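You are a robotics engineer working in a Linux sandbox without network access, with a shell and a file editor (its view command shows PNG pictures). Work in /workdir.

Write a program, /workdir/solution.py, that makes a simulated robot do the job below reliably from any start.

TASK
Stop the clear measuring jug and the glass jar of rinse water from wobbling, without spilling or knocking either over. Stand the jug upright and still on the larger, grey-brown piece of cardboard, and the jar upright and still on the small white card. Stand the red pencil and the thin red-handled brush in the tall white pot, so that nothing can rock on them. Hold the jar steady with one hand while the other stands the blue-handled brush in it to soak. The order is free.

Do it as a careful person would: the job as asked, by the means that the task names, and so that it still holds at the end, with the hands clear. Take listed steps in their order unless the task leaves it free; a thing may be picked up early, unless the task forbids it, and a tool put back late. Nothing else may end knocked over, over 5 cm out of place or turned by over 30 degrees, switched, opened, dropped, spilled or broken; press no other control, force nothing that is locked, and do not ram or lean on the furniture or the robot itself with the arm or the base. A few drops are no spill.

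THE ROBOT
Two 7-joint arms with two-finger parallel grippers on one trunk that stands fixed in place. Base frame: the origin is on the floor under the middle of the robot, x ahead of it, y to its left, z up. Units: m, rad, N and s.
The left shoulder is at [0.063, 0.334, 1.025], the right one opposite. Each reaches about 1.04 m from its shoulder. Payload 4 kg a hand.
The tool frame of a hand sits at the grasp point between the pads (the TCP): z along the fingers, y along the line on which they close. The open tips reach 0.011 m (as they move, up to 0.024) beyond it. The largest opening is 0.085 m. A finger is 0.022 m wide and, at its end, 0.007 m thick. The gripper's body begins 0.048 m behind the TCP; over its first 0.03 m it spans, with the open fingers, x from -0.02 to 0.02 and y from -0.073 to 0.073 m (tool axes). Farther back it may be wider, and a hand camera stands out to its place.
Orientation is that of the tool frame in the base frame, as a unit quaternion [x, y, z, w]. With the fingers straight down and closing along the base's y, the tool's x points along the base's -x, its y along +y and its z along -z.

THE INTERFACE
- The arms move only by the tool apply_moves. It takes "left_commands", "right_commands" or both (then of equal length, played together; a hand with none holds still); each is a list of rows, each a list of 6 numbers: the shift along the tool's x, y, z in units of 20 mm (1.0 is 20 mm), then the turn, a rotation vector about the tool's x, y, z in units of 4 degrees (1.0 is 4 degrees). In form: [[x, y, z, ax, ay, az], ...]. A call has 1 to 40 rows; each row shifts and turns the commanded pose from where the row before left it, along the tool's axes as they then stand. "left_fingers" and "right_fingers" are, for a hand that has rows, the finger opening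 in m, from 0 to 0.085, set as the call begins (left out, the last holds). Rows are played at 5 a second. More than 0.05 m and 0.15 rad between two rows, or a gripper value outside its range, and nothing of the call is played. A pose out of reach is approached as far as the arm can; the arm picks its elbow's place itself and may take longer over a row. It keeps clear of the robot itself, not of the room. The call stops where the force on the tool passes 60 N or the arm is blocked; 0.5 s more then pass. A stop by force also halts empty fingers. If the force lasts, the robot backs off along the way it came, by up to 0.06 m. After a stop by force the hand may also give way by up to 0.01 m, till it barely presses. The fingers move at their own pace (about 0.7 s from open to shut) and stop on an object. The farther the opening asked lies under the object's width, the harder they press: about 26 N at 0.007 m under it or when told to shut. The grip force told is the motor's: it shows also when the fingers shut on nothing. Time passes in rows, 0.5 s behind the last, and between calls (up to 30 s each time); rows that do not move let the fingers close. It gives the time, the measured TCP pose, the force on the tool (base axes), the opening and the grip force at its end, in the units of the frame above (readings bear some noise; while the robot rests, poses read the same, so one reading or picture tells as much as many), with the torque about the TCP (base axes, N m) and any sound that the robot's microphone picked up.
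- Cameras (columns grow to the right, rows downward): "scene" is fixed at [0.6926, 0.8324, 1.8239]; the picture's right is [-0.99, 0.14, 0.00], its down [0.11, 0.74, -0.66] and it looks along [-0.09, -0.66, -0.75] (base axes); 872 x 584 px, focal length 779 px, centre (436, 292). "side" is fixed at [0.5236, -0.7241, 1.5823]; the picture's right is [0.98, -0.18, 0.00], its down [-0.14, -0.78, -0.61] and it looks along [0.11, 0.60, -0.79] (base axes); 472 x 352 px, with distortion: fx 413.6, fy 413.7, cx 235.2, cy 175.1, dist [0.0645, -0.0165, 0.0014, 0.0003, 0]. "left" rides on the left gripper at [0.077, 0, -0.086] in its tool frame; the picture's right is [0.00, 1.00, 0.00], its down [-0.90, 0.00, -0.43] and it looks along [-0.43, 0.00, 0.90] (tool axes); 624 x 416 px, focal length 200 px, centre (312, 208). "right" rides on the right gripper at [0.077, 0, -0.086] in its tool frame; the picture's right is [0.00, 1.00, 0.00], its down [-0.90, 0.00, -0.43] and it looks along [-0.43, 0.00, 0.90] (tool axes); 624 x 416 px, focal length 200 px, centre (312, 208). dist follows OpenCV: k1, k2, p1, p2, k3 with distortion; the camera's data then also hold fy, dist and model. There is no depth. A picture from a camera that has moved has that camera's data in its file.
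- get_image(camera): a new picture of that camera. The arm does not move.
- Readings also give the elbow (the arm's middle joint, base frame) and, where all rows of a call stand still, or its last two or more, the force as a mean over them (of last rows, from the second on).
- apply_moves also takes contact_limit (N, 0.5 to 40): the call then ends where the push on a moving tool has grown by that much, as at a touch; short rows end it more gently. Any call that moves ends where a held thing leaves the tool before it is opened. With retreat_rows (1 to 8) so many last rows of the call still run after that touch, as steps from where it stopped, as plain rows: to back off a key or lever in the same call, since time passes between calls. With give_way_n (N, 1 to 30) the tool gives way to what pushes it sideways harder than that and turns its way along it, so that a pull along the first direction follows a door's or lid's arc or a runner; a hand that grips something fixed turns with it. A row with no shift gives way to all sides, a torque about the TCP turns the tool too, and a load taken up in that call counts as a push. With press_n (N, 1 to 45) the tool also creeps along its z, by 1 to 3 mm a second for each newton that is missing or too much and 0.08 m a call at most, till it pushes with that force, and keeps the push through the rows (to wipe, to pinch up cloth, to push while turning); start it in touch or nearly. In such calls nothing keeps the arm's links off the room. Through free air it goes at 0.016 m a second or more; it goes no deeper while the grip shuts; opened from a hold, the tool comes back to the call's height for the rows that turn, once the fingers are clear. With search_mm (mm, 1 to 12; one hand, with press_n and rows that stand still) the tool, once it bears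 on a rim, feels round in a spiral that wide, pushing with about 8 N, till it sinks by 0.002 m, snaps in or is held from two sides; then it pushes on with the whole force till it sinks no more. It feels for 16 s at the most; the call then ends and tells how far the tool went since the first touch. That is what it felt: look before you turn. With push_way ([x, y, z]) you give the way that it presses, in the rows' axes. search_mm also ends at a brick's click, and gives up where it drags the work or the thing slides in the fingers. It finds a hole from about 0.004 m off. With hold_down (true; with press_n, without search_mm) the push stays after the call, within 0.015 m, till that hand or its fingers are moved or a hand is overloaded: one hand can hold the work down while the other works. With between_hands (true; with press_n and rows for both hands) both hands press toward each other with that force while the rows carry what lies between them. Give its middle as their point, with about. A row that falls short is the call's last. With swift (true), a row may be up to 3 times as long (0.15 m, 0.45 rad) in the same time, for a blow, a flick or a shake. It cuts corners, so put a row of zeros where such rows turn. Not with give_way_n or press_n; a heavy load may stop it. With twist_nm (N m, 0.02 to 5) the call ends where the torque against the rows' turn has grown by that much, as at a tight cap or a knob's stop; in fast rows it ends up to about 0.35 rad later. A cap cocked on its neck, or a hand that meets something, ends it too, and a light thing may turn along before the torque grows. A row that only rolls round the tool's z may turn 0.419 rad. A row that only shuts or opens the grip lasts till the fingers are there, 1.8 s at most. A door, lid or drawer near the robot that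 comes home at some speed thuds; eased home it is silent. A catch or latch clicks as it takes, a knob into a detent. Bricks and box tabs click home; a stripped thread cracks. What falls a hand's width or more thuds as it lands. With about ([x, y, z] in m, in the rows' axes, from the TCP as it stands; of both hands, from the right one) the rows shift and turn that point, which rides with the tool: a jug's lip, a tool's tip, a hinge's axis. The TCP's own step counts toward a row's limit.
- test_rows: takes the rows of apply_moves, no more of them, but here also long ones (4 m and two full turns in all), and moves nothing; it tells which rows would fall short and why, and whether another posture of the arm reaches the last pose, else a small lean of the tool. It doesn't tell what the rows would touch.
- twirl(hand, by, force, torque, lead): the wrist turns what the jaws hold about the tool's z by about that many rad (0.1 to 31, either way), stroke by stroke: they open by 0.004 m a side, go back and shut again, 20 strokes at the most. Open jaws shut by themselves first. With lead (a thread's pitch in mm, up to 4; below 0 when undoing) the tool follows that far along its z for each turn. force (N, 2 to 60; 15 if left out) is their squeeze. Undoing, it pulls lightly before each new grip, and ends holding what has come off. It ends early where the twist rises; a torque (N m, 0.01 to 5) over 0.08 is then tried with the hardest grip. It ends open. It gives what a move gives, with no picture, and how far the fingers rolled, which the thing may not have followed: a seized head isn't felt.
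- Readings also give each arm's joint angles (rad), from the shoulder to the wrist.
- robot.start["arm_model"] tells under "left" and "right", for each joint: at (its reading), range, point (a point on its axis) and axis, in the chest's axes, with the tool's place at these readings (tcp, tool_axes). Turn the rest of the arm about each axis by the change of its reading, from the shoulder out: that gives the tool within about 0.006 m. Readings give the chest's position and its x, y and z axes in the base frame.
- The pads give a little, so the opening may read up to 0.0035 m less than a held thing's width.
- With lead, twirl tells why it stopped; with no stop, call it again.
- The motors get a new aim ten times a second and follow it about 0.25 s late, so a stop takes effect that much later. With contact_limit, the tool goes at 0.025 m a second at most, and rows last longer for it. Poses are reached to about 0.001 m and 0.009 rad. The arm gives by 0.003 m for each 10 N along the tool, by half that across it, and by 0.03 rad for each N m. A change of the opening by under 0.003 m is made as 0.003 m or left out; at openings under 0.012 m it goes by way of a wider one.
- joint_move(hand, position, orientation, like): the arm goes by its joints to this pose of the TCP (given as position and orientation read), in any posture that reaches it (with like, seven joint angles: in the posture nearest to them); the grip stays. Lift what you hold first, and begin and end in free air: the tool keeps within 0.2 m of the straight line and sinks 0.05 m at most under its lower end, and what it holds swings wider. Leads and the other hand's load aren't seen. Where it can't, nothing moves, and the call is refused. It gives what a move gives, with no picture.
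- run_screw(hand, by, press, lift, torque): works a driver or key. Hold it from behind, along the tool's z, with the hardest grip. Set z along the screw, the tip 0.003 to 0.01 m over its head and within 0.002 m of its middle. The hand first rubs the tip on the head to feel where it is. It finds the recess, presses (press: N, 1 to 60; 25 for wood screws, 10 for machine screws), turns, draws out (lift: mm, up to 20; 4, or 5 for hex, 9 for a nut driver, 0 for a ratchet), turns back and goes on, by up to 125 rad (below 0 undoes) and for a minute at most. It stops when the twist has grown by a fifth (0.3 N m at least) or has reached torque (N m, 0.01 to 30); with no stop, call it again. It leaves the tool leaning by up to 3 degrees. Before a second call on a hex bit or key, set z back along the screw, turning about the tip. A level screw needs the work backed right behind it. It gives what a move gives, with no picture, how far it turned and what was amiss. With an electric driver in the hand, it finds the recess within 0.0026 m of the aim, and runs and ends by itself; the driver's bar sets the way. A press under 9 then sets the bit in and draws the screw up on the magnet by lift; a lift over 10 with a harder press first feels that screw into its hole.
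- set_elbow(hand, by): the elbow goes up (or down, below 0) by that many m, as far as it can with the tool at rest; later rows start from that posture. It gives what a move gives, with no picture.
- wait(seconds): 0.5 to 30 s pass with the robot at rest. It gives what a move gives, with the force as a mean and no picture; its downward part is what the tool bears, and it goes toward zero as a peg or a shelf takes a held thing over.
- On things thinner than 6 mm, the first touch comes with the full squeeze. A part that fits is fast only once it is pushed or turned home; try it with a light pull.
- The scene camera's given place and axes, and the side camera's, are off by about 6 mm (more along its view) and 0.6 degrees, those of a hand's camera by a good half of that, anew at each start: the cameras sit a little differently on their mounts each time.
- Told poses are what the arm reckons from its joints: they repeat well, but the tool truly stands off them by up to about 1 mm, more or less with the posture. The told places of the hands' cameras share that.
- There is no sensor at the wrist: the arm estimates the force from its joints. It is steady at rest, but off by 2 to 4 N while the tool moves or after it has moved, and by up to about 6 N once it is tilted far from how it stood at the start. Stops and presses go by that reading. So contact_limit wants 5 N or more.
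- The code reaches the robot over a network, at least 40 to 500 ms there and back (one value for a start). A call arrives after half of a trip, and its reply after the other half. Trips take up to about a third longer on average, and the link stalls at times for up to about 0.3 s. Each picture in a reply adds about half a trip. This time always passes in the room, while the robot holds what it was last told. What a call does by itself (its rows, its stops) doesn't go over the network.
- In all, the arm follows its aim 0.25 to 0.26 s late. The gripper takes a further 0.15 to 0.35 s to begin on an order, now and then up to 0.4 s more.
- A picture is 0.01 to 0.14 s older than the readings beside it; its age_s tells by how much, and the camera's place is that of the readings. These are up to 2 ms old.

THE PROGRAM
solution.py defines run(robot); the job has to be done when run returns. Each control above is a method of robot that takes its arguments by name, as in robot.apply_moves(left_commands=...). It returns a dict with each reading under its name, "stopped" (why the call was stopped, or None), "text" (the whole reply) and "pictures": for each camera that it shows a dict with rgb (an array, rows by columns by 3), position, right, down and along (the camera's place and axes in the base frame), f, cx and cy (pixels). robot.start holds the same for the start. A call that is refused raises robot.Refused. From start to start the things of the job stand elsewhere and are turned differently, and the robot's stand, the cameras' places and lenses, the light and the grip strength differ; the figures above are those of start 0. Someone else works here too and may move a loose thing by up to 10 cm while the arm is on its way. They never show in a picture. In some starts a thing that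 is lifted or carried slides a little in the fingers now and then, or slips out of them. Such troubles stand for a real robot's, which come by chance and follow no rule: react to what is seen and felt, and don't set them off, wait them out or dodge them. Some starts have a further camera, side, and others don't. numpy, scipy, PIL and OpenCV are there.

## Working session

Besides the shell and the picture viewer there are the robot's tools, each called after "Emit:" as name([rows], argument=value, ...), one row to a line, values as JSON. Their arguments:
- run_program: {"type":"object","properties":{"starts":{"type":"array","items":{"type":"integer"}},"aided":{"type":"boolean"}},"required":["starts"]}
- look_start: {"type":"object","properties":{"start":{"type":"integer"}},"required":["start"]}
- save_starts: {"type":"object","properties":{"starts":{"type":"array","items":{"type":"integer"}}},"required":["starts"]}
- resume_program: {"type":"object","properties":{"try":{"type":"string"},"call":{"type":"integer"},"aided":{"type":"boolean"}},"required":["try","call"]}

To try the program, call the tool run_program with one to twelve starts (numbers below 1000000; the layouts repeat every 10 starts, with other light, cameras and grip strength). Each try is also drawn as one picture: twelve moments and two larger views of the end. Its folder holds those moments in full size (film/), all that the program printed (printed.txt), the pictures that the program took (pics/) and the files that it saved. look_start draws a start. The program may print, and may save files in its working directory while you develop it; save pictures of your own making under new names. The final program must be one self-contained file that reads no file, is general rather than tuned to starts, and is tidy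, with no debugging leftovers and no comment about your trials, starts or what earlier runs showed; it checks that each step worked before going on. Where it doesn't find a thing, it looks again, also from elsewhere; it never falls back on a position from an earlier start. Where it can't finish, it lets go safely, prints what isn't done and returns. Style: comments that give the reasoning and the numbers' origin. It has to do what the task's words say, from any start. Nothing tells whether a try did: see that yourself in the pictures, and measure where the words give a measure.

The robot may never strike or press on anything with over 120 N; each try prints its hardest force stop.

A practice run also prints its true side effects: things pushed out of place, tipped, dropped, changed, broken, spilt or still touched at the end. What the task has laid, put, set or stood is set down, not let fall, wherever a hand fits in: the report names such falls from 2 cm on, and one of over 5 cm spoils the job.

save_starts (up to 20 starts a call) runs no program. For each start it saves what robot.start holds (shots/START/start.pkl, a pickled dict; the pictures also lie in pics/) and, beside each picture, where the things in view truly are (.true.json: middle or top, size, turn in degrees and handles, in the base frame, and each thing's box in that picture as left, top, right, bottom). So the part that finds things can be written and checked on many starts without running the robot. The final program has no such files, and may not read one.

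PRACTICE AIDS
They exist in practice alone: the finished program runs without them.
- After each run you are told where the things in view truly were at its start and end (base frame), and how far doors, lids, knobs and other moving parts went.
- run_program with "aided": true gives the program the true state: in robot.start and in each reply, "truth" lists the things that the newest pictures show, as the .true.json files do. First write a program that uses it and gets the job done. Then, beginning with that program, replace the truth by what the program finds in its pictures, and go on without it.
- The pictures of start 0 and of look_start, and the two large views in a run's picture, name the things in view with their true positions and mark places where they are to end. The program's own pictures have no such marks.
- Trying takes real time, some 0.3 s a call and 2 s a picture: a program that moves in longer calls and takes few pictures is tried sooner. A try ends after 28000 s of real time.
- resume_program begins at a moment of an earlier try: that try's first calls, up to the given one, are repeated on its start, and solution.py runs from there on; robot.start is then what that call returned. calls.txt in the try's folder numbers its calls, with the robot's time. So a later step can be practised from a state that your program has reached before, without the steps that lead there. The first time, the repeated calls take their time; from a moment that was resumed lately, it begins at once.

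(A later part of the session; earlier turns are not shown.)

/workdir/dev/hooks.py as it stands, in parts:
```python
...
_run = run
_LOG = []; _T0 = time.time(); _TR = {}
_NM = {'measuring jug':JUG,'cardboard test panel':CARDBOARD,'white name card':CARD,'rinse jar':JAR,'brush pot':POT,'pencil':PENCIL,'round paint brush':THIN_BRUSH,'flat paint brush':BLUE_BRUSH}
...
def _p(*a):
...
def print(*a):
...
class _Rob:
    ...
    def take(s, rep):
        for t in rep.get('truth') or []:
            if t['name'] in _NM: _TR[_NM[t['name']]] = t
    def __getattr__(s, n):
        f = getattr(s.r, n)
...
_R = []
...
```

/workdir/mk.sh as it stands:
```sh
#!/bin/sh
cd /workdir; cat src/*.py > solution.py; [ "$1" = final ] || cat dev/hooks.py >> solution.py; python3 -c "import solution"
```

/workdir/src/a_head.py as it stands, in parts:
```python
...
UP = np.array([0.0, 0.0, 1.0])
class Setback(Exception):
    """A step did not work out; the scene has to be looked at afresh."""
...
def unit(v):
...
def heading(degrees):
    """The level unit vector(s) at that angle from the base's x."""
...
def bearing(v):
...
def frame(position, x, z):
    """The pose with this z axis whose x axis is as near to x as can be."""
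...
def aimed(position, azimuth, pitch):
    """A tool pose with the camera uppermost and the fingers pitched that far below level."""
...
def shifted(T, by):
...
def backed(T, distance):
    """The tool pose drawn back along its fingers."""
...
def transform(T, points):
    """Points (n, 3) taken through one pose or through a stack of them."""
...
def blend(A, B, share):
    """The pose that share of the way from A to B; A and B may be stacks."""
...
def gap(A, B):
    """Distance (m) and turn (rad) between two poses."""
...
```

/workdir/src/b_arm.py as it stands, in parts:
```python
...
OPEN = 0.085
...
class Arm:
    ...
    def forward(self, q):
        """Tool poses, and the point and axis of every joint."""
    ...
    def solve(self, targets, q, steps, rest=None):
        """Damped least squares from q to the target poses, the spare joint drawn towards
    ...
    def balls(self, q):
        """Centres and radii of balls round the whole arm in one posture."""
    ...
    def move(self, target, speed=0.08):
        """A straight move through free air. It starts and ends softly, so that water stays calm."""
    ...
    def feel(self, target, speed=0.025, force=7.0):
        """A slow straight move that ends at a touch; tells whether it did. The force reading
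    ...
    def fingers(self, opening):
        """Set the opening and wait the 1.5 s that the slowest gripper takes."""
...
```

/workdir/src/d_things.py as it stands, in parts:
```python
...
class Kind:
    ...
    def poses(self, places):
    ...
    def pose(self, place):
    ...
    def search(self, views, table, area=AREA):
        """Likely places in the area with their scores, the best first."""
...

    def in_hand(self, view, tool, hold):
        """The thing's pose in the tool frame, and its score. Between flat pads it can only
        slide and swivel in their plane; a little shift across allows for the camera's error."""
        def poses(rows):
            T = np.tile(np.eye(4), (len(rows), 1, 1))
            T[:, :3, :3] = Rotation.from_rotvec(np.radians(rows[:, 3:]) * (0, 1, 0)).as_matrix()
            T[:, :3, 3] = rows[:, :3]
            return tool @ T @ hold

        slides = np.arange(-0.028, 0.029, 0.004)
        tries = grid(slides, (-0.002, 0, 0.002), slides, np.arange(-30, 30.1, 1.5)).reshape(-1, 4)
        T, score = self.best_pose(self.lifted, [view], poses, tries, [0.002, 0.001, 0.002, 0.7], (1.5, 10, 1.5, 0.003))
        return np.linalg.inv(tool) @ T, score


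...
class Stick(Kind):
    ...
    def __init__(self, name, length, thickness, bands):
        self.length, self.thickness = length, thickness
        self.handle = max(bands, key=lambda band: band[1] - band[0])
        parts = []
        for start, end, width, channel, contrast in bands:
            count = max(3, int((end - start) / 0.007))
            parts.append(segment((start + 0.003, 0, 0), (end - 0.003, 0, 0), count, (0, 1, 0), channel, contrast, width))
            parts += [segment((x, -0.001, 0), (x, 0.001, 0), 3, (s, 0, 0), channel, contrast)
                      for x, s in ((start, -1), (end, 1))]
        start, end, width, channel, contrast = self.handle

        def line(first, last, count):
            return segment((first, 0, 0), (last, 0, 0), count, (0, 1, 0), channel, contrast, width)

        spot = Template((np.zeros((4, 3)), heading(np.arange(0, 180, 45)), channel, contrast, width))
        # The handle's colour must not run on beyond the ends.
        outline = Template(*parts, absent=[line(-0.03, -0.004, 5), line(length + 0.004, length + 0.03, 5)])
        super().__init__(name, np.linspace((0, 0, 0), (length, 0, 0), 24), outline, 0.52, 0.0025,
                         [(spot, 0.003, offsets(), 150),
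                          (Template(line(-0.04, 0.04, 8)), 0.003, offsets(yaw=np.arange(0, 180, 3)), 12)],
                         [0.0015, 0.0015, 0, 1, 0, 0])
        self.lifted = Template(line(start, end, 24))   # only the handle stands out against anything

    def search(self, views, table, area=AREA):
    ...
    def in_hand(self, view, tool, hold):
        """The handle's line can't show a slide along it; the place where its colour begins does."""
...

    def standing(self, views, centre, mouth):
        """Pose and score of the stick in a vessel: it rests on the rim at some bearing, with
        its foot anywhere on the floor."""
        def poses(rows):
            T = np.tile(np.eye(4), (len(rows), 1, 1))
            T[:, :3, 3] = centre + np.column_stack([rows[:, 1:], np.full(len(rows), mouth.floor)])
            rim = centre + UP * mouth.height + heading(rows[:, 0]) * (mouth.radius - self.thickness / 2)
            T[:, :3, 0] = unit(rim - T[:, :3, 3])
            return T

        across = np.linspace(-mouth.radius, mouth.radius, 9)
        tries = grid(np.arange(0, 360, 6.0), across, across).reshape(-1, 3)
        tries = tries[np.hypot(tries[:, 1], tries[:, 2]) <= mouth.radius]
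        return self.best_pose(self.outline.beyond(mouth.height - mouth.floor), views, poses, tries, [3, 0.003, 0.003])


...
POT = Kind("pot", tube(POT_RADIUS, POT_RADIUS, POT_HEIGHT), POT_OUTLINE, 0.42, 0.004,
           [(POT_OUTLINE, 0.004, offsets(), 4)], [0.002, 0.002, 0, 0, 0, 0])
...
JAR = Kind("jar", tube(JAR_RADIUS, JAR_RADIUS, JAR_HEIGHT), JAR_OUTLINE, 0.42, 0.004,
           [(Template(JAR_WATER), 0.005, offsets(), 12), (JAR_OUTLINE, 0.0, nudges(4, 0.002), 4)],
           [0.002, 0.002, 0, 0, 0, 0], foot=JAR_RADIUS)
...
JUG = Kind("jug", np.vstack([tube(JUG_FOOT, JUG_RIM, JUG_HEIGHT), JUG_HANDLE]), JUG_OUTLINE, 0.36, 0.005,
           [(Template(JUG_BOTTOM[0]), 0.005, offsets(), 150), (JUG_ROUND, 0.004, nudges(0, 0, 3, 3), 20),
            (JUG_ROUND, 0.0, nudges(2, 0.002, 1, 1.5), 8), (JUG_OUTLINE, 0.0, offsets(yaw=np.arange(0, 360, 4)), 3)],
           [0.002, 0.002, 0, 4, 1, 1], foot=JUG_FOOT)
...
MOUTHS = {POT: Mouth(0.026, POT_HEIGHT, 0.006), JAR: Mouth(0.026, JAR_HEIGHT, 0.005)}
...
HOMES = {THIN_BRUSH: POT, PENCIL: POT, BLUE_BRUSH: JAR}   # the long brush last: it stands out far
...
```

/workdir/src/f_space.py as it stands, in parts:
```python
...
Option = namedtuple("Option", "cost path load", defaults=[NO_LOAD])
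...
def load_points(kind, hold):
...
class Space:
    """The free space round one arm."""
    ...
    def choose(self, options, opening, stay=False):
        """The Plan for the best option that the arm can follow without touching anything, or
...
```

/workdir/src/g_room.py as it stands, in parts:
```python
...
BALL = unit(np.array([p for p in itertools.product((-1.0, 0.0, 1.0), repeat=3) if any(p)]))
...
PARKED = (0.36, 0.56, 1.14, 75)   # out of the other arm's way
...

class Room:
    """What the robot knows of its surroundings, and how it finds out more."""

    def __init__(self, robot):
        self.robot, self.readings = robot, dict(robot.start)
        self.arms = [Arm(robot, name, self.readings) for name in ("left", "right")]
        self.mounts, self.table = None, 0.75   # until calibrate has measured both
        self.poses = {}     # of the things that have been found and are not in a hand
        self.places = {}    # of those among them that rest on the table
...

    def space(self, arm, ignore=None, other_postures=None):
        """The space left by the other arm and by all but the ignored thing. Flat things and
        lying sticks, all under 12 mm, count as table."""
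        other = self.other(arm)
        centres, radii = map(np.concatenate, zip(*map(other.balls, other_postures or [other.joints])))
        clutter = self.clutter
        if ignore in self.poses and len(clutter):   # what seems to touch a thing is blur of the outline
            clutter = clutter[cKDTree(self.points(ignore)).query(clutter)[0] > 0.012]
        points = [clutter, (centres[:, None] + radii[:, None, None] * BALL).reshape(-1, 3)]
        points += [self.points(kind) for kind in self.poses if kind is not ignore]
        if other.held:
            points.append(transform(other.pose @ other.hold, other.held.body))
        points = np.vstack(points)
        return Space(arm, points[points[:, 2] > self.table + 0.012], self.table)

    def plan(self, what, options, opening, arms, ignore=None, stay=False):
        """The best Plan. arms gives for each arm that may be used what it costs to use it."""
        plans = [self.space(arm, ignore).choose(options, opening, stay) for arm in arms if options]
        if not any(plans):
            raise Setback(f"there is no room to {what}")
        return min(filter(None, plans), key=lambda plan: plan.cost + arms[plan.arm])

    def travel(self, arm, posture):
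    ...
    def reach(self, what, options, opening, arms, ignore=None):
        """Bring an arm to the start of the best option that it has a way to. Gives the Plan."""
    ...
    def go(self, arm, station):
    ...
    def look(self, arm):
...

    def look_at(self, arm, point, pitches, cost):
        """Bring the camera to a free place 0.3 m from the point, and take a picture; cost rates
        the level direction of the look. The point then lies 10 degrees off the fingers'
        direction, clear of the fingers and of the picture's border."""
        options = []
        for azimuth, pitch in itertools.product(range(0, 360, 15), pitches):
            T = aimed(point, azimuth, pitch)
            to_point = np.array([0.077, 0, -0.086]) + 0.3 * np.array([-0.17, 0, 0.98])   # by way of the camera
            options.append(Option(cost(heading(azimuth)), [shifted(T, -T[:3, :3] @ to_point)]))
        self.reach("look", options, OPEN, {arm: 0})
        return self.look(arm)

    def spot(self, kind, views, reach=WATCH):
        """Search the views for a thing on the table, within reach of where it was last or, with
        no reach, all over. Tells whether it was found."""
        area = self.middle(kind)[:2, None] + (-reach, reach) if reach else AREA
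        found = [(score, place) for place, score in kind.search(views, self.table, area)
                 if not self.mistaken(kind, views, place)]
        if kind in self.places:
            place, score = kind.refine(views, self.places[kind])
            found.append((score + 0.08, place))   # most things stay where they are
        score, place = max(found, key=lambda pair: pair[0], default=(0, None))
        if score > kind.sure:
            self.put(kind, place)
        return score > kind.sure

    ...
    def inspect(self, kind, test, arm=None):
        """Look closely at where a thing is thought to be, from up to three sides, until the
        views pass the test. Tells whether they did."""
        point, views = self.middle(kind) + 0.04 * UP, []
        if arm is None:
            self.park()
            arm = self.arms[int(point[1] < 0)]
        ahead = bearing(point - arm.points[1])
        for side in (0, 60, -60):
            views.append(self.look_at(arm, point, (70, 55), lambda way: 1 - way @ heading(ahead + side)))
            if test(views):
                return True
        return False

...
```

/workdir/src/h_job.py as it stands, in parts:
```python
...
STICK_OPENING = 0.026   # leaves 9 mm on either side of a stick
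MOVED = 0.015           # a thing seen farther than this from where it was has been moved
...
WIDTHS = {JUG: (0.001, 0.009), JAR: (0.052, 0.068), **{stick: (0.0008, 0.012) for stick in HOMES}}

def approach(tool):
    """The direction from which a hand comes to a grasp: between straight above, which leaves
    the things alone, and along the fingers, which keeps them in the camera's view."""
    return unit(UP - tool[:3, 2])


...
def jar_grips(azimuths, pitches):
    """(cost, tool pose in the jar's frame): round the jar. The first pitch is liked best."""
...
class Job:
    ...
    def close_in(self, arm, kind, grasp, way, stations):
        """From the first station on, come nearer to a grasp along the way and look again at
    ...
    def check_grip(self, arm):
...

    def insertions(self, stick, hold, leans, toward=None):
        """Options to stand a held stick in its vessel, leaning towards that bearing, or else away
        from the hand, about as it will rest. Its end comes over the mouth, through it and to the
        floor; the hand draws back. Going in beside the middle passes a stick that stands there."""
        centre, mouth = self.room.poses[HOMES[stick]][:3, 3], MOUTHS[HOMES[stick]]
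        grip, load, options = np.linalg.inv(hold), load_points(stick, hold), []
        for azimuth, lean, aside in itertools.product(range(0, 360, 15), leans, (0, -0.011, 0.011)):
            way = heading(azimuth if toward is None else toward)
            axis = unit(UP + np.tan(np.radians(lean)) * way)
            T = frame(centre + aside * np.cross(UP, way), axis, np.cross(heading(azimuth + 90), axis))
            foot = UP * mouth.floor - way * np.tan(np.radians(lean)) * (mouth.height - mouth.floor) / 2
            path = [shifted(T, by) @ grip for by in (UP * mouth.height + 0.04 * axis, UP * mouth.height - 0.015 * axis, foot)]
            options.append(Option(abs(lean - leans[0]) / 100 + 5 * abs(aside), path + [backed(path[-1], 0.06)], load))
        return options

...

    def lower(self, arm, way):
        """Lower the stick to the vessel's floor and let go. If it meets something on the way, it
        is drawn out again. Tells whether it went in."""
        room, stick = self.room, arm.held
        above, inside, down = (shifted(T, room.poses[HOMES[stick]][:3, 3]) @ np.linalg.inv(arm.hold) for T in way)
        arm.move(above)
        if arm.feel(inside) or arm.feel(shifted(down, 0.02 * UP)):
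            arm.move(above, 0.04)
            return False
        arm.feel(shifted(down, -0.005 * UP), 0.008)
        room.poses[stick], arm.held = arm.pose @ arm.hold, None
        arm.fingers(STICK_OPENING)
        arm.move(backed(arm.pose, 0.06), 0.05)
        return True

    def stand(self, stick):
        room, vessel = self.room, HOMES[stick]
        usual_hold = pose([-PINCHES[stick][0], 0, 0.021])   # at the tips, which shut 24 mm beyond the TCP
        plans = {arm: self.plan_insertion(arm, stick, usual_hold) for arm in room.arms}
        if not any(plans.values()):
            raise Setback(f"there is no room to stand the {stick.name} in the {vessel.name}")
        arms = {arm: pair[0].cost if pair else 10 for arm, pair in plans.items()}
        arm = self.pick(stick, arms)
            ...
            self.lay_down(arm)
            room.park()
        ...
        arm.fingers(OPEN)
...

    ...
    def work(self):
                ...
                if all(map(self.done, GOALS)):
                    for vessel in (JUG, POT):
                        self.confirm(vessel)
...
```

View /workdir/pics/z.png

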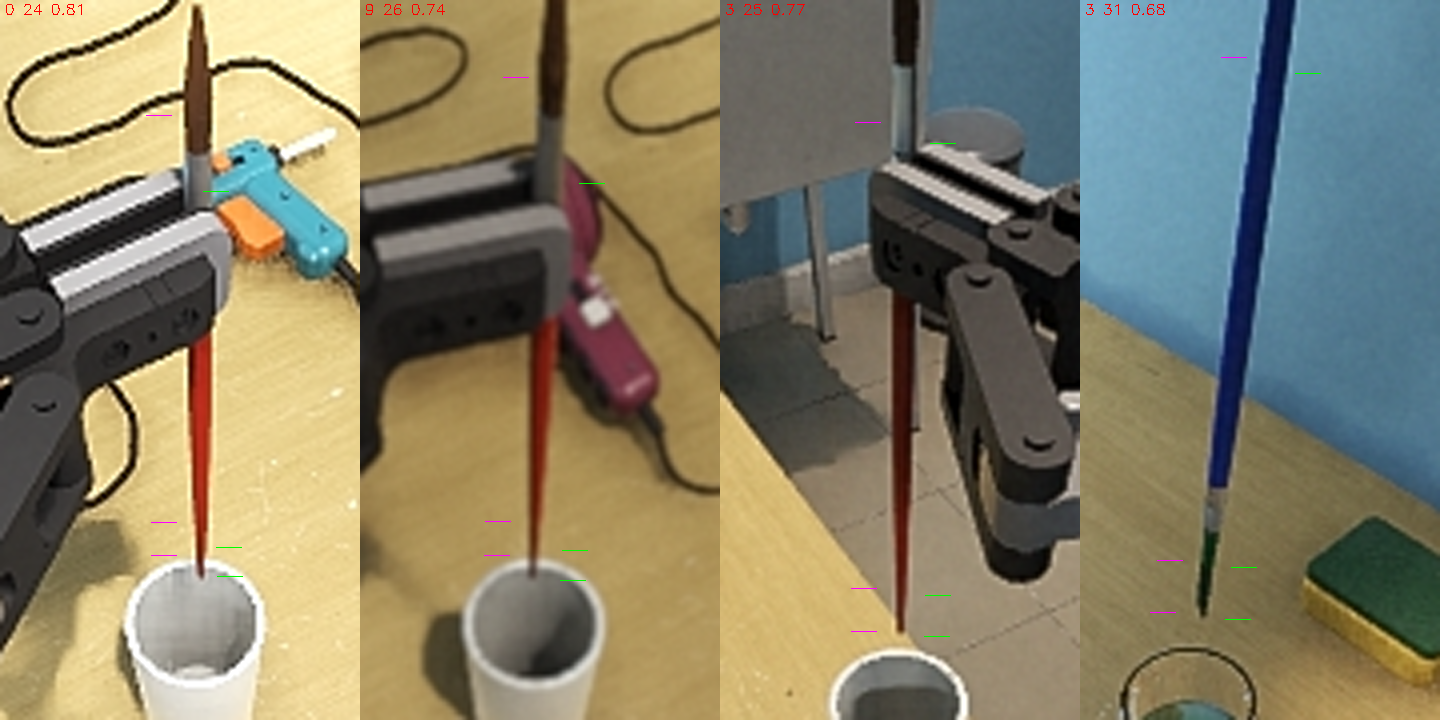

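```bash
cd /workdir && python3 - <<'E'
def sub(f,a,b):
    s=open(f).read(); assert s.count(a)==1,(f,a,s.count(a)); open(f,'w').write(s.replace(a,b))
def between(f,a,b,new):
    s=open(f).read(); i=s.index(a); j=s.index(b,i); open(f,'w').write(s[:i]+new+s[j:])
f='src/d_things.py'
between(f,'''    def in_hand(self, view, tool, hold):
        """The handle's line''',"    def standing(",'''    def in_hand(self, view, tool, hold):
        """A slide along the handle hardly shows; it is left to the touch at the vessel's floor."""
        seen, score = super().in_hand(view, tool, hold)
        return seen @ pose([np.linalg.inv(seen)[0, 3] - np.linalg.inv(hold)[0, 3], 0, 0]), score

''')
sub(f,"        self.handle = max(bands, key=lambda band: band[1] - band[0])\n","")
sub(f,"start, end, width, channel, contrast = self.handle\n","start, end, width, channel, contrast = max(bands, key=lambda band: band[1] - band[0])\n")

f='src/g_room.py'
between(f,"    def space(self, arm,","    def plan(",'''    def space(self, arm, ignore=None, postures=None):
        """The space left by all but the ignored thing, and by the other arm in those postures or
        else as it stands. Flat things and lying sticks, all under 12 mm, count as table."""
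        other, clutter = self.other(arm), self.clutter
        if ignore in self.poses and len(clutter):   # what seems to touch a thing is blur of the outline
            clutter = clutter[cKDTree(self.points(ignore)).query(clutter)[0] > 0.012]
        points = [clutter] + [self.points(kind) for kind in self.poses if kind is not ignore]
        for q in [other.joints] if postures is None else postures:
            centres, radii = other.balls(q)
            points.append((centres[:, None] + radii[:, None, None] * BALL).reshape(-1, 3))
            if other.held:
                points.append(transform(other.forward(q[None])[0][0] @ other.hold, other.held.body))
        points = np.vstack(points)
        return Space(arm, points[points[:, 2] > self.table + 0.012], self.table)

''')
between(f,"    def look_at(self","    def spot(",'''    def look_from(self, arm, options):
        self.reach("look", options, OPEN, {arm: 0})
        return self.look(arm)

''')
sub(f,'''class Room:''','''def looks_at(point, pitches, cost):
    """Options for a hand to see the point from 0.3 m or a little more; cost rates the level
    direction of the look. The point lies 10 degrees off the fingers' direction, clear of the
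    fingers and of the picture's border."""
    options = []
    for azimuth, pitch, distance in itertools.product(range(0, 360, 15), pitches, (0.3, 0.4)):
        T = aimed(point, azimuth, pitch)
        to_point = np.array([0.077, 0, -0.086]) + distance * np.array([-0.17, 0, 0.98])   # by way of the camera
        options.append(Option(cost(heading(azimuth)) + 5 * (distance - 0.3), [shifted(T, -T[:3, :3] @ to_point)]))
    return options


class Room:''')
sub(f,"views.append(self.look_at(arm, point, (70, 55), lambda way: 1 - way @ heading(ahead + side)))","views.append(self.look_from(arm, looks_at(point, (70, 55), lambda way: 1 - way @ heading(ahead + side))))")

f='src/h_job.py'
between(f,"    def insertions(self","    def lower(self",'''    def insertions(self, stick, hold, azimuths, leans, toward=None):
        """Options to stand a held stick in its vessel, the hand pointing to one of the azimuths.
        The stick leans towards that bearing, or else away from the hand, about as it will rest.
        Its end comes over the mouth, through it and to the floor; the hand draws back. Going in
        beside the middle passes a stick that stands there."""
        centre, mouth = self.room.poses[HOMES[stick]][:3, 3], MOUTHS[HOMES[stick]]
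        grip, load, options = np.linalg.inv(hold), load_points(stick, hold), []
        for azimuth, lean, aside in itertools.product(azimuths, leans, (0, -0.011, 0.011)):
            way = heading(azimuth if toward is None else toward)
            axis = unit(UP + np.tan(np.radians(lean)) * way)
            T = frame(centre + aside * np.cross(UP, way), axis, np.cross(heading(azimuth + 90), axis))
            foot = UP * mouth.floor - way * np.tan(np.radians(lean)) * (mouth.height - mouth.floor) / 2
            path = [shifted(T, by) @ grip for by in (UP * mouth.height + 0.045 * axis, UP * mouth.height - 0.015 * axis, foot)]
            options.append(Option(abs(lean - leans[0]) / 100 + 5 * abs(aside), path + [backed(path[-1], 0.06)], load))
        return options

    def ways_in(self, arm, stick, hold):
        """Groups of options for the stick, each with the other arm's Plan to steady the vessel and
        the postures that this takes. Only the jar is steadied: the hand comes in low, best from
        the side of its own shoulder, and the brush leans away from it."""
        if HOMES[stick] is POT:
            for azimuth in range(0, 360, 30):
                yield self.insertions(stick, hold, (azimuth, azimuth + 15), (8, 0, 14)), None, []
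            return
        helper, jar = self.room.other(arm), self.room.poses[JAR]
        round_jar = self.room.space(helper, JAR, [])
        for off in range(-75, 76, 15):
            azimuth = bearing(jar[:3, 3] - helper.points[1]) + off
            steady = round_jar.choose([Option(cost + abs(off) / 200, [backed(jar @ grip, 0.11), jar @ grip])
                                       for cost, grip in jar_grips([azimuth], (25, 33, 41, 50))], OPEN)
            if steady:
                gripping = helper.solve(steady.path[1][None], steady.posture[None], 30)[0][0]
                yield self.insertions(stick, hold, range(0, 360, 15), (22, 15), azimuth), steady, [steady.posture, gripping]

    def plan_insertion(self, arm, stick, hold):
        """The best Insertion for this arm, or None if there is no room. The other hand has to see
        both the vessel and, about square to the pads, how the stick has swivelled in them."""
        room, found = self.room, []
        between = room.poses[HOMES[stick]][:3, 3] + UP * (MOUTHS[HOMES[stick]].height + 0.06)
        for options, steady, postures in self.ways_in(arm, stick, hold):
            if plan := room.space(arm, None, postures).choose(options, STICK_OPENING):
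                looks = looks_at(between, (35, 50), lambda way: 2 * (1 - abs(way @ plan.path[0][:3, 1])) ** 2)
                if look := room.space(room.other(arm), None, [plan.posture]).choose(looks, OPEN):
                    found.append(Insertion(plan.cost + look.cost + (steady.cost if steady else 0), plan, looks, steady))
        return min(found, key=lambda insertion: insertion.cost, default=None)

    def insert(self, arm):
        """Stand the held stick in its vessel. Tells whether it could; if not, the stick is still
        in the hand, above the vessel, and more is known for the next try."""
        room, helper, stick, vessel = self.room, self.room.other(arm), arm.held, HOMES[arm.held]
        room.go(helper, PARKED)
        insertion = self.plan_insertion(arm, stick, arm.hold)
        if not insertion:
            raise Setback(f"there is no room to stand the {stick.name} in the {vessel.name}")
        _, plan, looks, steady = insertion
        centre = room.poses[vessel][:3, 3]
        way = [shifted(T @ arm.hold, -centre) for T in plan.path[:3]]   # of the stick, from the vessel's foot
        room.travel(arm, plan.posture)

        view = room.look_from(helper, looks)
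        self.check_grip(arm)
        hold, score = stick.in_hand(view, arm.pose, arm.hold)
        if score < 0.4 or not room.spot(vessel, [view]):
            raise Setback(f"the {stick.name} and the {vessel.name} are not both seen")
        arm.hold = hold
        shift, turn = gap(shifted(way[2], room.poses[vessel][:3, 3]) @ np.linalg.inv(hold), plan.path[2])
        if shift > MOVED or turn > 0.12:
            return False
        if not steady:
            return self.lower(arm, way)

        room.travel(helper, steady.posture)
        grasp = shifted(steady.path[1], room.poses[JAR][:3, 3] - centre)
        grasp = self.close_in(helper, JAR, grasp, -grasp[:3, 2], (0.11, 0.065))
        if grasp is None:
            return False
        try:
            if helper.feel(grasp) or not WIDTHS[JAR][0] < helper.fingers(0) < WIDTHS[JAR][1]:
                raise Setback(f"the {helper.name} hand has missed the jar")
            return self.lower(arm, way)
        finally:
            helper.fingers(OPEN)
            helper.move(backed(helper.pose, 0.11))

''')
between(f,"    def lower(self","    def stand(",'''    def lower(self, arm, way):
        """Lower the stick until it touches the vessel's floor, and let go. It may have slid down
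        by 3.5 cm, all that stands above the pads; at an earlier touch it is drawn out again.
        Tells whether it went in."""
        room, stick = self.room, arm.held
        above, inside, down = (shifted(T, room.poses[HOMES[stick]][:3, 3]) @ np.linalg.inv(arm.hold) for T in way)
        arm.move(above)
        if arm.feel(inside) or arm.feel(blend(down, inside, 0.035 / gap(down, inside)[0])):
            self.check_grip(arm)
            arm.move(above, 0.04)
            return False
        arm.feel(shifted(down, -0.012 * UP), 0.01)
        room.poses[stick], arm.held = arm.pose @ arm.hold, None
        arm.fingers(STICK_OPENING)
        arm.move(backed(arm.pose, 0.06), 0.05)
        return True

''')
sub(f,"arms = {arm: pair[0].cost if pair else 10 for arm, pair in plans.items()}","arms = {arm: plan.cost if plan else 10 for arm, plan in plans.items()}")
sub(f,'''

def approach(tool):''','''
# How a stick goes into its vessel: the Plan of its arm, and for the other arm the options to
# look on and the Plan to steady the vessel, if any.
Insertion = namedtuple("Insertion", "cost plan looks steady")


def approach(tool):''')
sub(f,"for vessel in (JUG, POT):","for vessel in (JUG, POT, JAR):")
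E
./mk.sh; cd dev; python3 t_hold2.py 009_start{0,3,8,9} | cut -c1-48; cat fake.py | head -80
```

```text
009_start0 24 thin  0.82 [0, -2, 0] 0.2 | 0.80 [
009_start0 27 penci 0.82 [0, -1, 0] 0.9 | 0.80 [
009_start0 28 penci 0.84 [0, -1, 0] 0.4 | 0.82 [
009_start0 29 penci 0.83 [0, -2, 0] 0.9 | 0.81 [
009_start0 32 blue  0.73 [0, 0, 0] 0.3 | 0.71 [1
009_start3 25 thin  0.77 [0, 2, 0] 0.4 | 0.77 [0
009_start3 28 penci 0.82 [-1, -2, -1] 0.8 | 0.80
009_start3 31 blue  0.68 [-2, 1, 0] 0.0 | 0.66 [
009_start8 34 penci 0.77 [0, 0, 0] 0.0 | 0.75 [0
009_start8 35 penci 0.80 [1, 1, 0] 1.4 | 0.78 [0
009_start8 38 blue  0.71 [0, 0, 0] 0.0 | 0.70 [2
009_start9 26 thin  0.73 [1, 2, 0] 0.0 | 0.74 [1
009_start9 29 penci 0.81 [0, 1, 0] 0.3 | 0.79 [0
009_start9 30 penci 0.81 [0, 1, 0] 0.4 | 0.80 [0
009_start9 33 blue  0.69 [0, 1, 0] 0.0 | 0.68 [3
# kinematic stand-in: fake.py [-v] [-m seed] layouts...
from t_all import *
import traceback
VERB='-v' in sys.argv
class Kin:
    class Refused(Exception): pass
    def __init__(s,start): s.start=start; s.calls=0; s.t=0
    def rep(s,arm,q,w,stopped=None):
        T=arm.forward(q[None])[0][0]; n=arm.name; s.calls+=1
        return {n+'_position':T[:3,3].tolist(),n+'_orientation':Rotation.from_matrix(T[:3,:3]).as_quat().tolist(),n+'_joint angles':q.tolist(),n+'_width':w,'stopped':stopped}
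    def joint_move(s,hand,like,**k):
        arm=s.room.arms[hand=='right']; s.t+=2+2*np.abs(arm.joints-like).max(); return s.rep(arm,np.array(like),arm.opening)
    def apply_moves(s,contact_limit=None,**k):
        arm=s.room.arms['right_commands' in k]; rows=np.array(k[arm.name+'_commands']); w=k.get(arm.name+'_fingers',arm.opening); s.t+=1+len(rows)/5
        assert np.linalg.norm(rows[:,:3],axis=1).max()*.02<.05 and np.linalg.norm(rows[:,3:],axis=1).max()*4<8.5
        if w==0: w=0.063 if arm.opening>.07 else .005
        T=arm.pose; q=arm.joints[None]
        for r in rows:
            T=T@pose(r[:3]*.02,Rotation.from_rotvec(r[3:]*4,degrees=True).as_matrix()); q=arm.solve(T[None],q,4)[0]
            low=T[2,3]+T[2,2]*finger_reach(w)
            if arm.held: low=min(low,transform(T@arm.hold,arm.held.body)[:,2].min())
            if contact_limit and low<s.room.table: return s.rep(arm,q[0],w,'touch')
        return s.rep(arm,q[0],w)
def trial(lay,seed=None):
    R=pickle.load(open(f'cache/room{lay}.pkl','rb')); rob=Kin(R['start']); job=Job(rob); room=rob.room=job.room; log=[]
    room.table=R['table']; room.clutter=R['clutter']
    for n,p in R['places'].items(): room.put(KN[n],p)
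    if seed is not None:
        rng=np.random.default_rng(seed*10+lay)
        for _ in range(500):
            k=THINGS[(seed) % 8]; p=R['places'][k.name].copy(); p[:2]+=heading(rng.uniform(0,360))[:2]*rng.uniform(.04,.1); p[4:]=0
            if k not in (POT,JAR): p[3]+=rng.uniform(-20,20)
            pts=transform(k.pose(p),k.body)[:,:2]; others=np.vstack([room.clutter]+[room.points(o) for o in room.poses if o is not k and not (o in HOMES and k in BASES)])[:,:2]
            if cKDTree(others).query(pts)[0].min()>.008 and pts[:,0].min()>R['places']['pencil'][0]-.125: room.put(k,p); log.append(f'<{k.name} {np.round(p[:2],2)}>'); break
    room.look=lambda arm: type('V',(),{'unmasked':lambda s:None})()
    room.spot=lambda *a: True
    def home(stick,views):
        T=room.poses[stick].copy(); m=MOUTHS[HOMES[stick]]; c=room.poses[HOMES[stick]][:3,3]; w=heading(bearing(T[:,0])+1e-3)
        T[:3,3]=c-w*.022+UP*m.floor; T[:3,0]=unit(c+w*.022+UP*m.height-T[:3,3]); room.poses[stick]=T; return True
    room.spot_at_home=home
    def survey():
        room.surveys+=1
        if room.surveys>int(os.environ.get("SV",3)): raise KeyboardInterrupt
        room.park()
    room.survey=survey
    Kind.in_hand=lambda s,v,tool,hold:(hold,1)
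    def desc(p): return f"{p.arm.name[0].upper()}{p.cost:.1f}@{bearing(p.path[-1][:3,2]+p.path[-1][:3,0]):.0f}/{np.degrees(np.arcsin(-np.clip(p.path[-1][2,2],-1,1))):.0f}"
    op=room.plan
    def plan(what,*a,**k):
        p=op(what,*a,**k)
        if what!='look' and (VERB or p.cost>1): log.append(what.replace('the ','')+':'+desc(p))
        return p
    room.plan=plan; opi=job.plan_insertion
    def pi(arm,stick,hold):
        r=opi(arm,stick,hold)
        if arm.held and r and (VERB or r[0].cost>1.2): log.append('in '+stick.name+':'+' '.join(desc(p) for p in r if p))
        return r
    job.plan_insertion=pi
    import lib; lib.print=lambda *a:log.append('!!'+a[0])
    t=time.process_time()
    try: job.work()
    except KeyboardInterrupt: pass
    finally: del lib.print
    print(lay,seed,'OK' if all(map(job.done,GOALS)) else 'FAIL',f'{rob.t:.0f}s cpu{time.process_time()-t:.0f}',' | '.join(log),flush=True)
if __name__=='__main__':
    import lib
    a=[x for x in sys.argv[1:] if x!='-v']; seeds=[None]
    if a[0]=='-m': seeds=eval(a[1]); a=a[2:]
    for seed in seeds:
        for lay in a: trial(int(lay),seed)
```

```bash
cd /workdir/dev && sed -i "s/if arm.held and r and (VERB or r\[0\].cost>1.2): log.append('in '+stick.name+':'+' '.join(desc(p) for p in r if p))/if arm.held and r and (VERB or r.cost>2): log.append(f'in {stick.name} {r.cost:.1f}:'+' '.join(desc(p) for p in (r.plan,r.steady) if p))/" fake.py && export OMP_NUM_THREADS=1 OPENBLAS_NUM_THREADS=1; (python3 fake.py 0 1 2 3 4 > /tmp/f1.txt 2>&1 &  python3 fake.py 5 6 7 8 9 > /tmp/f2.txt 2>&1; wait); cat /tmp/f1.txt /tmp/f2.txt | cut -c1-260
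```

```text
0 None OK 407s cpu15 
1 None OK 420s cpu24 
2 None OK 446s cpu19 take blue brush:L2.1@-90/90
3 None OK 403s cpu10 
4 None OK 420s cpu16 
5 None OK 402s cpu25 
6 None OK 399s cpu18 
7 None OK 417s cpu20 
8 None OK 401s cpu17 
9 None OK 432s cpu21 take thin brush:R2.2@90/90
```

```bash
cd /workdir/dev && export OMP_NUM_THREADS=1 OPENBLAS_NUM_THREADS=1; (python3 fake.py -m "range(8)" 0 1 2 3 4 > /tmp/g1.txt 2>&1 &  python3 fake.py -m "range(8)" 5 6 7 8 9 > /tmp/g2.txt 2>&1; wait); cat /tmp/g1.txt /tmp/g2.txt | grep -c OK;  cat /tmp/g1.txt /tmp/g2.txt | grep '!!\|FAIL\|Error' | cut -c1-330
```

```text
Still running in the background as job /tmp/bash_jobs.1000/2888e6493b4e (pid 3954).
```

```bash
cat /tmp/bash_jobs.1000/2888e6493b4e/stdout
```

```text
79
9 7 FAIL 336s cpu22 <pencil [0.37 0.12]> | take thin brush:R2.2@90/90 | !!Setback: there is no room to take the pencil. | !!Setback: there is no room to take the pencil. | !!Setback: there is no room to take the pencil.
```

```bash
cd /workdir && python3 - <<'E'
s=open('dev/hooks.py').read()
s=s.replace("""            if t['name'] in _NM: _TR[_NM[t['name']]] = t
""","""            k = _NM.get(t['name']); old = _ALL.get(t['name']); _ALL[t['name']] = t
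            if k: _TR[k] = t
            held = _R and any(a.held is k for a in _R[0].arms) and k
            if old and not held and not _WAS.get(t['name']) and np.linalg.norm(np.subtract(old['centre'], t['centre'])) > 0.006:
                _p('MOVED', t['name'], old['centre'], t['centre'], old.get('yaw'), t.get('yaw'))
            _WAS[t['name']] = held
""").replace("_TR = {}","_TR = {}; _ALL = {}; _WAS = {}")
open('dev/hooks.py','w').write(s)
E
./mk.sh; cat > sum.py <<'E'
import sys,re,glob
for d in sorted(glob.glob(f'/workdir/runs/{sys.argv[1]}_*')):
    L=open(d+'/dev.txt').read().splitlines(); out=[]; prev=None
    for l in L:
        if 'MOVED' in l and 'brush' not in l and 'pencil' not in l or 'PRINT' in l or 'sound' in l and 'None' not in l: out.append(l[:150])
        elif 'MOVED' in l:
            z=re.findall(r'\[([-\d.]+), ([-\d.]+), ([-\d.]+)\]',l)
            if float(z[0][2])<0.77: out.append(l[:150])
        m=re.search(r'^(\[\d+\]).*HELD \[(-?\d+), (-?\d+), (-?\d+)\] (\S+)',l)
        if m:
            h=[int(x) for x in m.groups()[1:4]]
            if prev and max(abs(a-b) for a,b in zip(h,prev))>3: out.append(f'{m[1]} SLIDE {prev}->{h} tilt {m[5]}')
            prev=h
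        elif ' w 0.08' in l and 'apply' in l or ' w 0.02' in l and 'apply' in l or ' w 0.04' in l and 'apply' in l: prev=None
    print(d.split('/')[-1],L[-1][:40]); print(''.join('   '+o.replace(', ',',')+'\n' for o in out),end='')
E
python3 sum.py 009
```

```text
009_start0 [185] real 853 cpu 58
009_start3 [166] real 782 cpu 54
009_start8 [237] real 1106 cpu 111
   [77] PRINT Setback: there is no room to look.
   [192] PRINT Setback: there is no room to look.
   [237] PRINT Setback: there is no room to look.
   [237] PRINT ignore)
009_start9 [192] real 929 cpu 66
```

Emit:
run_program(starts=[11,12,14,15,16,17,18,29], aided=true)

```text
start 11: the program ran to its end; ended at 440 s after 168 calls; force stops 0; side effects: none; picture: runs/010_start11/film.png
truly, at the start (base frame, m): measuring jug middle [0.489, -0.065, 0.829], turned -90.0 degrees; cardboard test panel middle [0.429, 0.111, 0.751], turned 175.0 degrees; rinse jar middle [0.675, -0.23, 0.792], turned -90.0 degrees; white name card middle [0.729, -0.044, 0.751], turned 4.0 degrees; pencil middle [0.5, -0.05, 0.754], turned -90.0 degrees; brush pot middle [0.444, -0.339, 0.812], turned 29.0 degrees; round paint brush middle [0.64, -0.234, 0.753], turned -90.0 degrees; flat paint brush middle [0.586, 0.23, 0.754], turned 101.0 degrees
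truly, at the end (base frame, m): measuring jug middle [0.431, 0.098, 0.825], turned -90.0 degrees; cardboard test panel middle [0.429, 0.111, 0.751], turned 175.0 degrees; rinse jar middle [0.729, -0.044, 0.794], turned -90.0 degrees; white name card middle [0.729, -0.044, 0.751], turned 4.0 degrees; pencil middle [0.444, -0.339, 0.841], turned 46.0 degrees; brush pot middle [0.444, -0.339, 0.812], turned 29.0 degrees; round paint brush middle [0.452, -0.356, 0.848], turned -81.0 degrees; flat paint brush middle [0.742, -0.009, 0.863], turned -111.0 degrees
truly, parts that move: gun turret turns from 0 (shut) to 70 (open) degrees: -0 at the start, -0 to -0 on the way, -0 at the end; dryer switch slides from 0 (shut) to 22 (open) mm: -0 at the start, -0 to -0 on the way, -0 at the end; glue gun trigger slides from 0 (shut) to 11 (open) mm: -0 at the start, -0 to -0 on the way, -0 at the end; top desk drawer slides from 0 (shut) to 360 (open) mm: 0 at the start, 0 to 0 on the way, 0 at the end

start 12: the program ran to its end; ended at 586 s after 216 calls; force stops 0; side effects: none; picture: runs/010_start12/film.png
truly, at the start (base frame, m): measuring jug middle [0.439, -0.015, 0.829], turned -90.0 degrees; cardboard test panel middle [0.433, 0.36, 0.751], turned -112.0 degrees; rinse jar middle [0.625, -0.18, 0.792], turned -90.0 degrees; white name card middle [0.845, 0.018, 0.751], turned -146.0 degrees; pencil middle [0.45, 0.0, 0.754], turned -90.0 degrees; brush pot middle [0.483, -0.443, 0.812], turned 75.0 degrees; round paint brush middle [0.59, -0.184, 0.753], turned -90.0 degrees; flat paint brush middle [0.623, 0.095, 0.754], turned -90.0 degrees; red flag middle [0.734, 0.312, 0.938], turned -96.0 degrees
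truly, at the end (base frame, m): measuring jug middle [0.435, 0.33, 0.825], turned -86.0 degrees; cardboard test panel middle [0.433, 0.36, 0.751], turned -112.0 degrees; rinse jar middle [0.846, 0.015, 0.794], turned -90.0 degrees; white name card middle [0.845, 0.018, 0.751], turned -146.0 degrees; pencil middle [0.467, -0.436, 0.84], turned 152.0 degrees; brush pot middle [0.483, -0.443, 0.812], turned 75.0 degrees; round paint brush middle [0.474, -0.43, 0.846], turned 134.0 degrees; flat paint brush middle [0.883, 0.014, 0.866], turned -169.0 degrees
truly, parts that move: gun turret turns from 0 (shut) to 70 (open) degrees: -0 at the start, -0 to -0 on the way, -0 at the end; dryer switch slides from 0 (shut) to 22 (open) mm: -0 at the start, -0 to -0 on the way, -0 at the end; glue gun trigger slides from 0 (shut) to 11 (open) mm: -0 at the start, -0 to -0 on the way, -0 at the end; glue gun switch slides from 0 (shut) to 12 (open) mm: 0 at the start, 0 to 0 on the way, 0 at the end; hot glue stick in the gun slides from 0 (shut) to 46 (open) mm: 0 at the start, 0 to 0 on the way, 0 at the end
Setback: the right hand has missed the thin brush.

start 14: the program ran to its end; ended at 533 s after 211 calls; force stops 0; side effects: none; picture: runs/010_start14/film.png
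truly, at the start (base frame, m): measuring jug middle [0.489, -0.015, 0.829], turned -90.0 degrees; cardboard test panel middle [0.443, 0.335, 0.751], turned 18.0 degrees; rinse jar middle [0.675, -0.18, 0.792], turned -90.0 degrees; white name card middle [0.895, -0.022, 0.751], turned -100.0 degrees; pencil middle [0.5, 0.0, 0.754], turned -90.0 degrees; brush pot middle [0.424, -0.29, 0.812], turned -86.0 degrees; round paint brush middle [0.64, -0.184, 0.753], turned -90.0 degrees; flat paint brush middle [0.623, 0.379, 0.754], turned 97.0 degrees; red flag middle [0.784, 0.312, 0.938], turned -96.0 degrees; red paint pot cap middle [0.76, -0.215, 0.798], turned -90.0 degrees; empty shot glass middle [0.74, -0.125, 0.775], turned -90.0 degrees
truly, at the end (base frame, m): measuring jug middle [0.44, 0.31, 0.825], turned -88.0 degrees; cardboard test panel middle [0.443, 0.335, 0.751], turned 18.0 degrees; rinse jar middle [0.897, -0.021, 0.794], turned -89.0 degrees; white name card middle [0.895, -0.022, 0.751], turned -99.0 degrees; pencil middle [0.419, -0.3, 0.838], turned -117.0 degrees; brush pot middle [0.424, -0.29, 0.812], turned -86.0 degrees; round paint brush middle [0.426, -0.308, 0.847], turned -87.0 degrees; flat paint brush middle [0.934, -0.021, 0.863], turned -177.0 degrees
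truly, parts that move: gun turret turns from 0 (shut) to 70 (open) degrees: -0 at the start, -0 to -0 on the way, -0 at the end; dryer switch slides from 0 (shut) to 22 (open) mm: -0 at the start, -0 to -0 on the way, -0 at the end; glue gun switch slides from 0 (shut) to 12 (open) mm: 0 at the start, 0 to 0 on the way, 0 at the end; glue gun trigger slides from 0 (shut) to 11 (open) mm: -0 at the start, -0 to -0 on the way, -0 at the end; top desk drawer slides from 0 (shut) to 360 (open) mm: 0 at the start, 0 to 0 on the way, 0 at the end
Setback: the left hand has missed the blue brush.

start 15: the program ran to its end; ended at 470 s after 180 calls; force stops 0; side effects: none; picture: runs/010_start15/film.png
truly, at the start (base frame, m): measuring jug middle [0.489, -0.065, 0.829], turned -90.0 degrees; cardboard test panel middle [0.494, 0.315, 0.751], turned 65.0 degrees; rinse jar middle [0.675, -0.23, 0.792], turned -90.0 degrees; white name card middle [0.633, -0.067, 0.751], turned -171.0 degrees; pencil middle [0.5, -0.05, 0.754], turned -90.0 degrees; brush pot middle [0.458, -0.448, 0.812], turned 139.0 degrees; round paint brush middle [0.64, -0.234, 0.753], turned -90.0 degrees; flat paint brush middle [0.65, 0.114, 0.754], turned 100.0 degrees; red flag middle [0.784, 0.262, 0.938], turned -96.0 degrees
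truly, at the end (base frame, m): measuring jug middle [0.497, 0.299, 0.825], turned -90.0 degrees; cardboard test panel middle [0.494, 0.315, 0.751], turned 65.0 degrees; rinse jar middle [0.635, -0.067, 0.794], turned -90.0 degrees; white name card middle [0.633, -0.067, 0.751], turned -171.0 degrees; pencil middle [0.447, -0.456, 0.839], turned -139.0 degrees; brush pot middle [0.458, -0.448, 0.812], turned 139.0 degrees; round paint brush middle [0.45, -0.465, 0.847], turned -122.0 degrees; flat paint brush middle [0.657, -0.036, 0.863], turned -129.0 degrees
truly, parts that move: gun turret turns from 0 (shut) to 70 (open) degrees: -0 at the start, -0 to -0 on the way, -0 at the end; dryer switch slides from 0 (shut) to 22 (open) mm: -0 at the start, -0 to -0 on the way, -0 at the end; glue gun trigger slides from 0 (shut) to 11 (open) mm: -0 at the start, -0 to -0 on the way, -0 at the end; glue gun switch slides from 0 (shut) to 12 (open) mm: 0 at the start, 0 to 0 on the way, 0 at the end; top desk drawer slides from 0 (shut) to 360 (open) mm: 0 at the start, 0 to 0 on the way, 0 at the end; lamp arm turns from 0 (shut) to 35 (open) degrees: 0 at the start, 0 to 0 on the way, 0 at the end

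start 16: the program ran to its end; ended at 521 s after 204 calls; force stops 0; side effects: none; picture: runs/010_start16/film.png
truly, at the start (base frame, m): measuring jug middle [0.539, -0.015, 0.829], turned -90.0 degrees; cardboard test panel middle [0.501, 0.202, 0.751], turned 167.0 degrees; rinse jar middle [0.725, -0.18, 0.792], turned -90.0 degrees; white name card middle [0.78, -0.026, 0.751], turned -171.0 degrees; pencil middle [0.55, 0.0, 0.754], turned -90.0 degrees; brush pot middle [0.646, -0.369, 0.812], turned -23.0 degrees; round paint brush middle [0.69, -0.184, 0.753], turned -90.0 degrees; flat paint brush middle [0.645, 0.312, 0.754], turned 95.0 degrees
truly, at the end (base frame, m): measuring jug middle [0.503, 0.188, 0.825], turned -86.0 degrees; cardboard test panel middle [0.501, 0.202, 0.751], turned 167.0 degrees; rinse jar middle [0.781, -0.027, 0.794], turned -90.0 degrees; white name card middle [0.78, -0.026, 0.751], turned -171.0 degrees; pencil middle [0.646, -0.368, 0.841], turned 108.0 degrees; brush pot middle [0.646, -0.369, 0.812], turned -23.0 degrees; round paint brush middle [0.637, -0.386, 0.848], turned -108.0 degrees; flat paint brush middle [0.779, 0.011, 0.864], turned -91.0 degrees
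truly, parts that move: gun turret turns from 0 (shut) to 70 (open) degrees: -0 at the start, -0 to -0 on the way, -0 at the end; dryer switch slides from 0 (shut) to 22 (open) mm: -0 at the start, -0 to -0 on the way, -0 at the end; glue gun trigger slides from 0 (shut) to 11 (open) mm: -0 at the start, -0 to -0 on the way, -0 at the end; glue gun switch slides from 0 (shut) to 12 (open) mm: 0 at the start, 0 to 0 on the way, 0 at the end
Setback: the left hand did not get there: stopped in row 7 (left hand): the held thing left the tool; the commanded pose is now the measured one.

start 17: the program ran to its end; ended at 521 s after 201 calls; force stops 0; side effects: none; picture: runs/010_start17/film.png
truly, at the start (base frame, m): measuring jug middle [0.439, -0.065, 0.829], turned -90.0 degrees; cardboard test panel middle [0.409, 0.115, 0.751], turned -172.0 degrees; rinse jar middle [0.625, -0.23, 0.792], turned -90.0 degrees; white name card middle [0.762, -0.024, 0.751], turned 175.0 degrees; pencil middle [0.45, -0.05, 0.754], turned -90.0 degrees; brush pot middle [0.474, -0.358, 0.812], turned -99.0 degrees; round paint brush middle [0.59, -0.234, 0.753], turned -90.0 degrees; flat paint brush middle [0.547, 0.133, 0.754], turned 106.0 degrees; red flag middle [0.734, 0.262, 0.938], turned -96.0 degrees; shot glass of paint middle [0.629, 0.324, 0.775], turned -90.0 degrees
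truly, at the end (base frame, m): measuring jug middle [0.407, 0.1, 0.825], turned -91.0 degrees; cardboard test panel middle [0.409, 0.115, 0.751], turned -172.0 degrees; rinse jar middle [0.762, -0.021, 0.794], turned -89.0 degrees; white name card middle [0.762, -0.024, 0.751], turned 175.0 degrees; pencil middle [0.481, -0.35, 0.841], turned -7.0 degrees; brush pot middle [0.474, -0.358, 0.812], turned -99.0 degrees; round paint brush middle [0.471, -0.376, 0.847], turned -98.0 degrees; flat paint brush middle [0.792, 0.001, 0.863], turned -145.0 degrees
truly, parts that move: dryer switch slides from 0 (shut) to 22 (open) mm: -0 at the start, -0 to -0 on the way, -0 at the end; gun turret turns from 0 (shut) to 70 (open) degrees: -0 at the start, -0 to -0 on the way, -0 at the end; glue gun trigger slides from 0 (shut) to 11 (open) mm: -0 at the start, -0 to -0 on the way, -0 at the end
Setback: the left hand has missed the pencil.

start 18: the program ran to its end; ended at 494 s after 168 calls; force stops 0; side effects: none; picture: runs/010_start18/film.png
truly, at the start (base frame, m): measuring jug middle [0.489, -0.015, 0.829], turned -90.0 degrees; cardboard test panel middle [0.419, 0.207, 0.751], turned 76.0 degrees; rinse jar middle [0.675, -0.18, 0.792], turned -90.0 degrees; white name card middle [0.845, -0.044, 0.751], turned 129.0 degrees; pencil middle [0.5, 0.0, 0.754], turned -90.0 degrees; brush pot middle [0.41, -0.37, 0.812], turned 34.0 degrees; round paint brush middle [0.64, -0.184, 0.753], turned -90.0 degrees; flat paint brush middle [0.636, 0.117, 0.754], turned 103.0 degrees; red paint pot cap middle [0.76, -0.215, 0.798], turned -90.0 degrees; red flag middle [0.784, 0.312, 0.938], turned -96.0 degrees; dryer switch middle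 [0.765, -0.416, 0.8], slid to -0.0 (shut 0.0, open 0.022); red paint pot middle [0.76, -0.215, 0.775], turned -90.0 degrees
truly, at the end (base frame, m): measuring jug middle [0.426, 0.194, 0.825], turned -61.0 degrees; cardboard test panel middle [0.419, 0.207, 0.751], turned 76.0 degrees; rinse jar middle [0.846, -0.045, 0.794], turned -91.0 degrees; white name card middle [0.845, -0.044, 0.751], turned 129.0 degrees; pencil middle [0.404, -0.376, 0.836], turned -161.0 degrees; brush pot middle [0.41, -0.37, 0.812], turned 34.0 degrees; round paint brush middle [0.404, -0.358, 0.845], turned 116.0 degrees; flat paint brush middle [0.883, -0.041, 0.863], turned -180.0 degrees
truly, parts that move: dryer switch slides from 0 (shut) to 22 (open) mm: -0 at the start, -0 to -0 on the way, -0 at the end; gun turret turns from 0 (shut) to 70 (open) degrees: -0 at the start, -0 to -0 on the way, -0 at the end; glue gun switch slides from 0 (shut) to 12 (open) mm: 0 at the start, 0 to 0 on the way, 0 at the end; glue gun trigger slides from 0 (shut) to 11 (open) mm: -0 at the start, -0 to -0 on the way, -0 at the end; top desk drawer slides from 0 (shut) to 360 (open) mm: 0 at the start, 0 to 0 on the way, 0 at the end

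start 29: the program ran to its end; ended at 510 s after 181 calls; force stops 0; side effects: none; picture: runs/010_start29/film.png
truly, at the start (base frame, m): measuring jug middle [0.439, -0.015, 0.829], turned -90.0 degrees; cardboard test panel middle [0.4, 0.25, 0.751], turned 98.0 degrees; rinse jar middle [0.625, -0.18, 0.792], turned -90.0 degrees; white name card middle [0.804, -0.058, 0.751], turned -86.0 degrees; pencil middle [0.45, 0.0, 0.754], turned -90.0 degrees; brush pot middle [0.532, -0.265, 0.812], turned -99.0 degrees; round paint brush middle [0.59, -0.184, 0.753], turned -90.0 degrees; flat paint brush middle [0.626, 0.033, 0.754], turned 16.0 degrees; red flag middle [0.734, 0.312, 0.938], turned -96.0 degrees
truly, at the end (base frame, m): measuring jug middle [0.4, 0.238, 0.825], turned -91.0 degrees; cardboard test panel middle [0.4, 0.25, 0.751], turned 98.0 degrees; rinse jar middle [0.805, -0.056, 0.794], turned -60.0 degrees; white name card middle [0.804, -0.058, 0.751], turned -86.0 degrees; pencil middle [0.522, -0.272, 0.841], turned 31.0 degrees; brush pot middle [0.532, -0.265, 0.812], turned -99.0 degrees; round paint brush middle [0.544, -0.278, 0.847], turned -44.0 degrees; flat paint brush middle [0.792, -0.091, 0.864], turned 77.0 degrees
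truly, parts that move: dryer switch slides from 0 (shut) to 22 (open) mm: -0 at the start, -0 to -0 on the way, -0 at the end; gun turret turns from 0 (shut) to 70 (open) degrees: -0 at the start, -0 to -0 on the way, -0 at the end; glue gun trigger slides from 0 (shut) to 11 (open) mm: -0 at the start, -0 to -0 on the way, -0 at the end; glue gun switch slides from 0 (shut) to 12 (open) mm: 0 at the start, 0 to 0 on the way, 0 at the end
```

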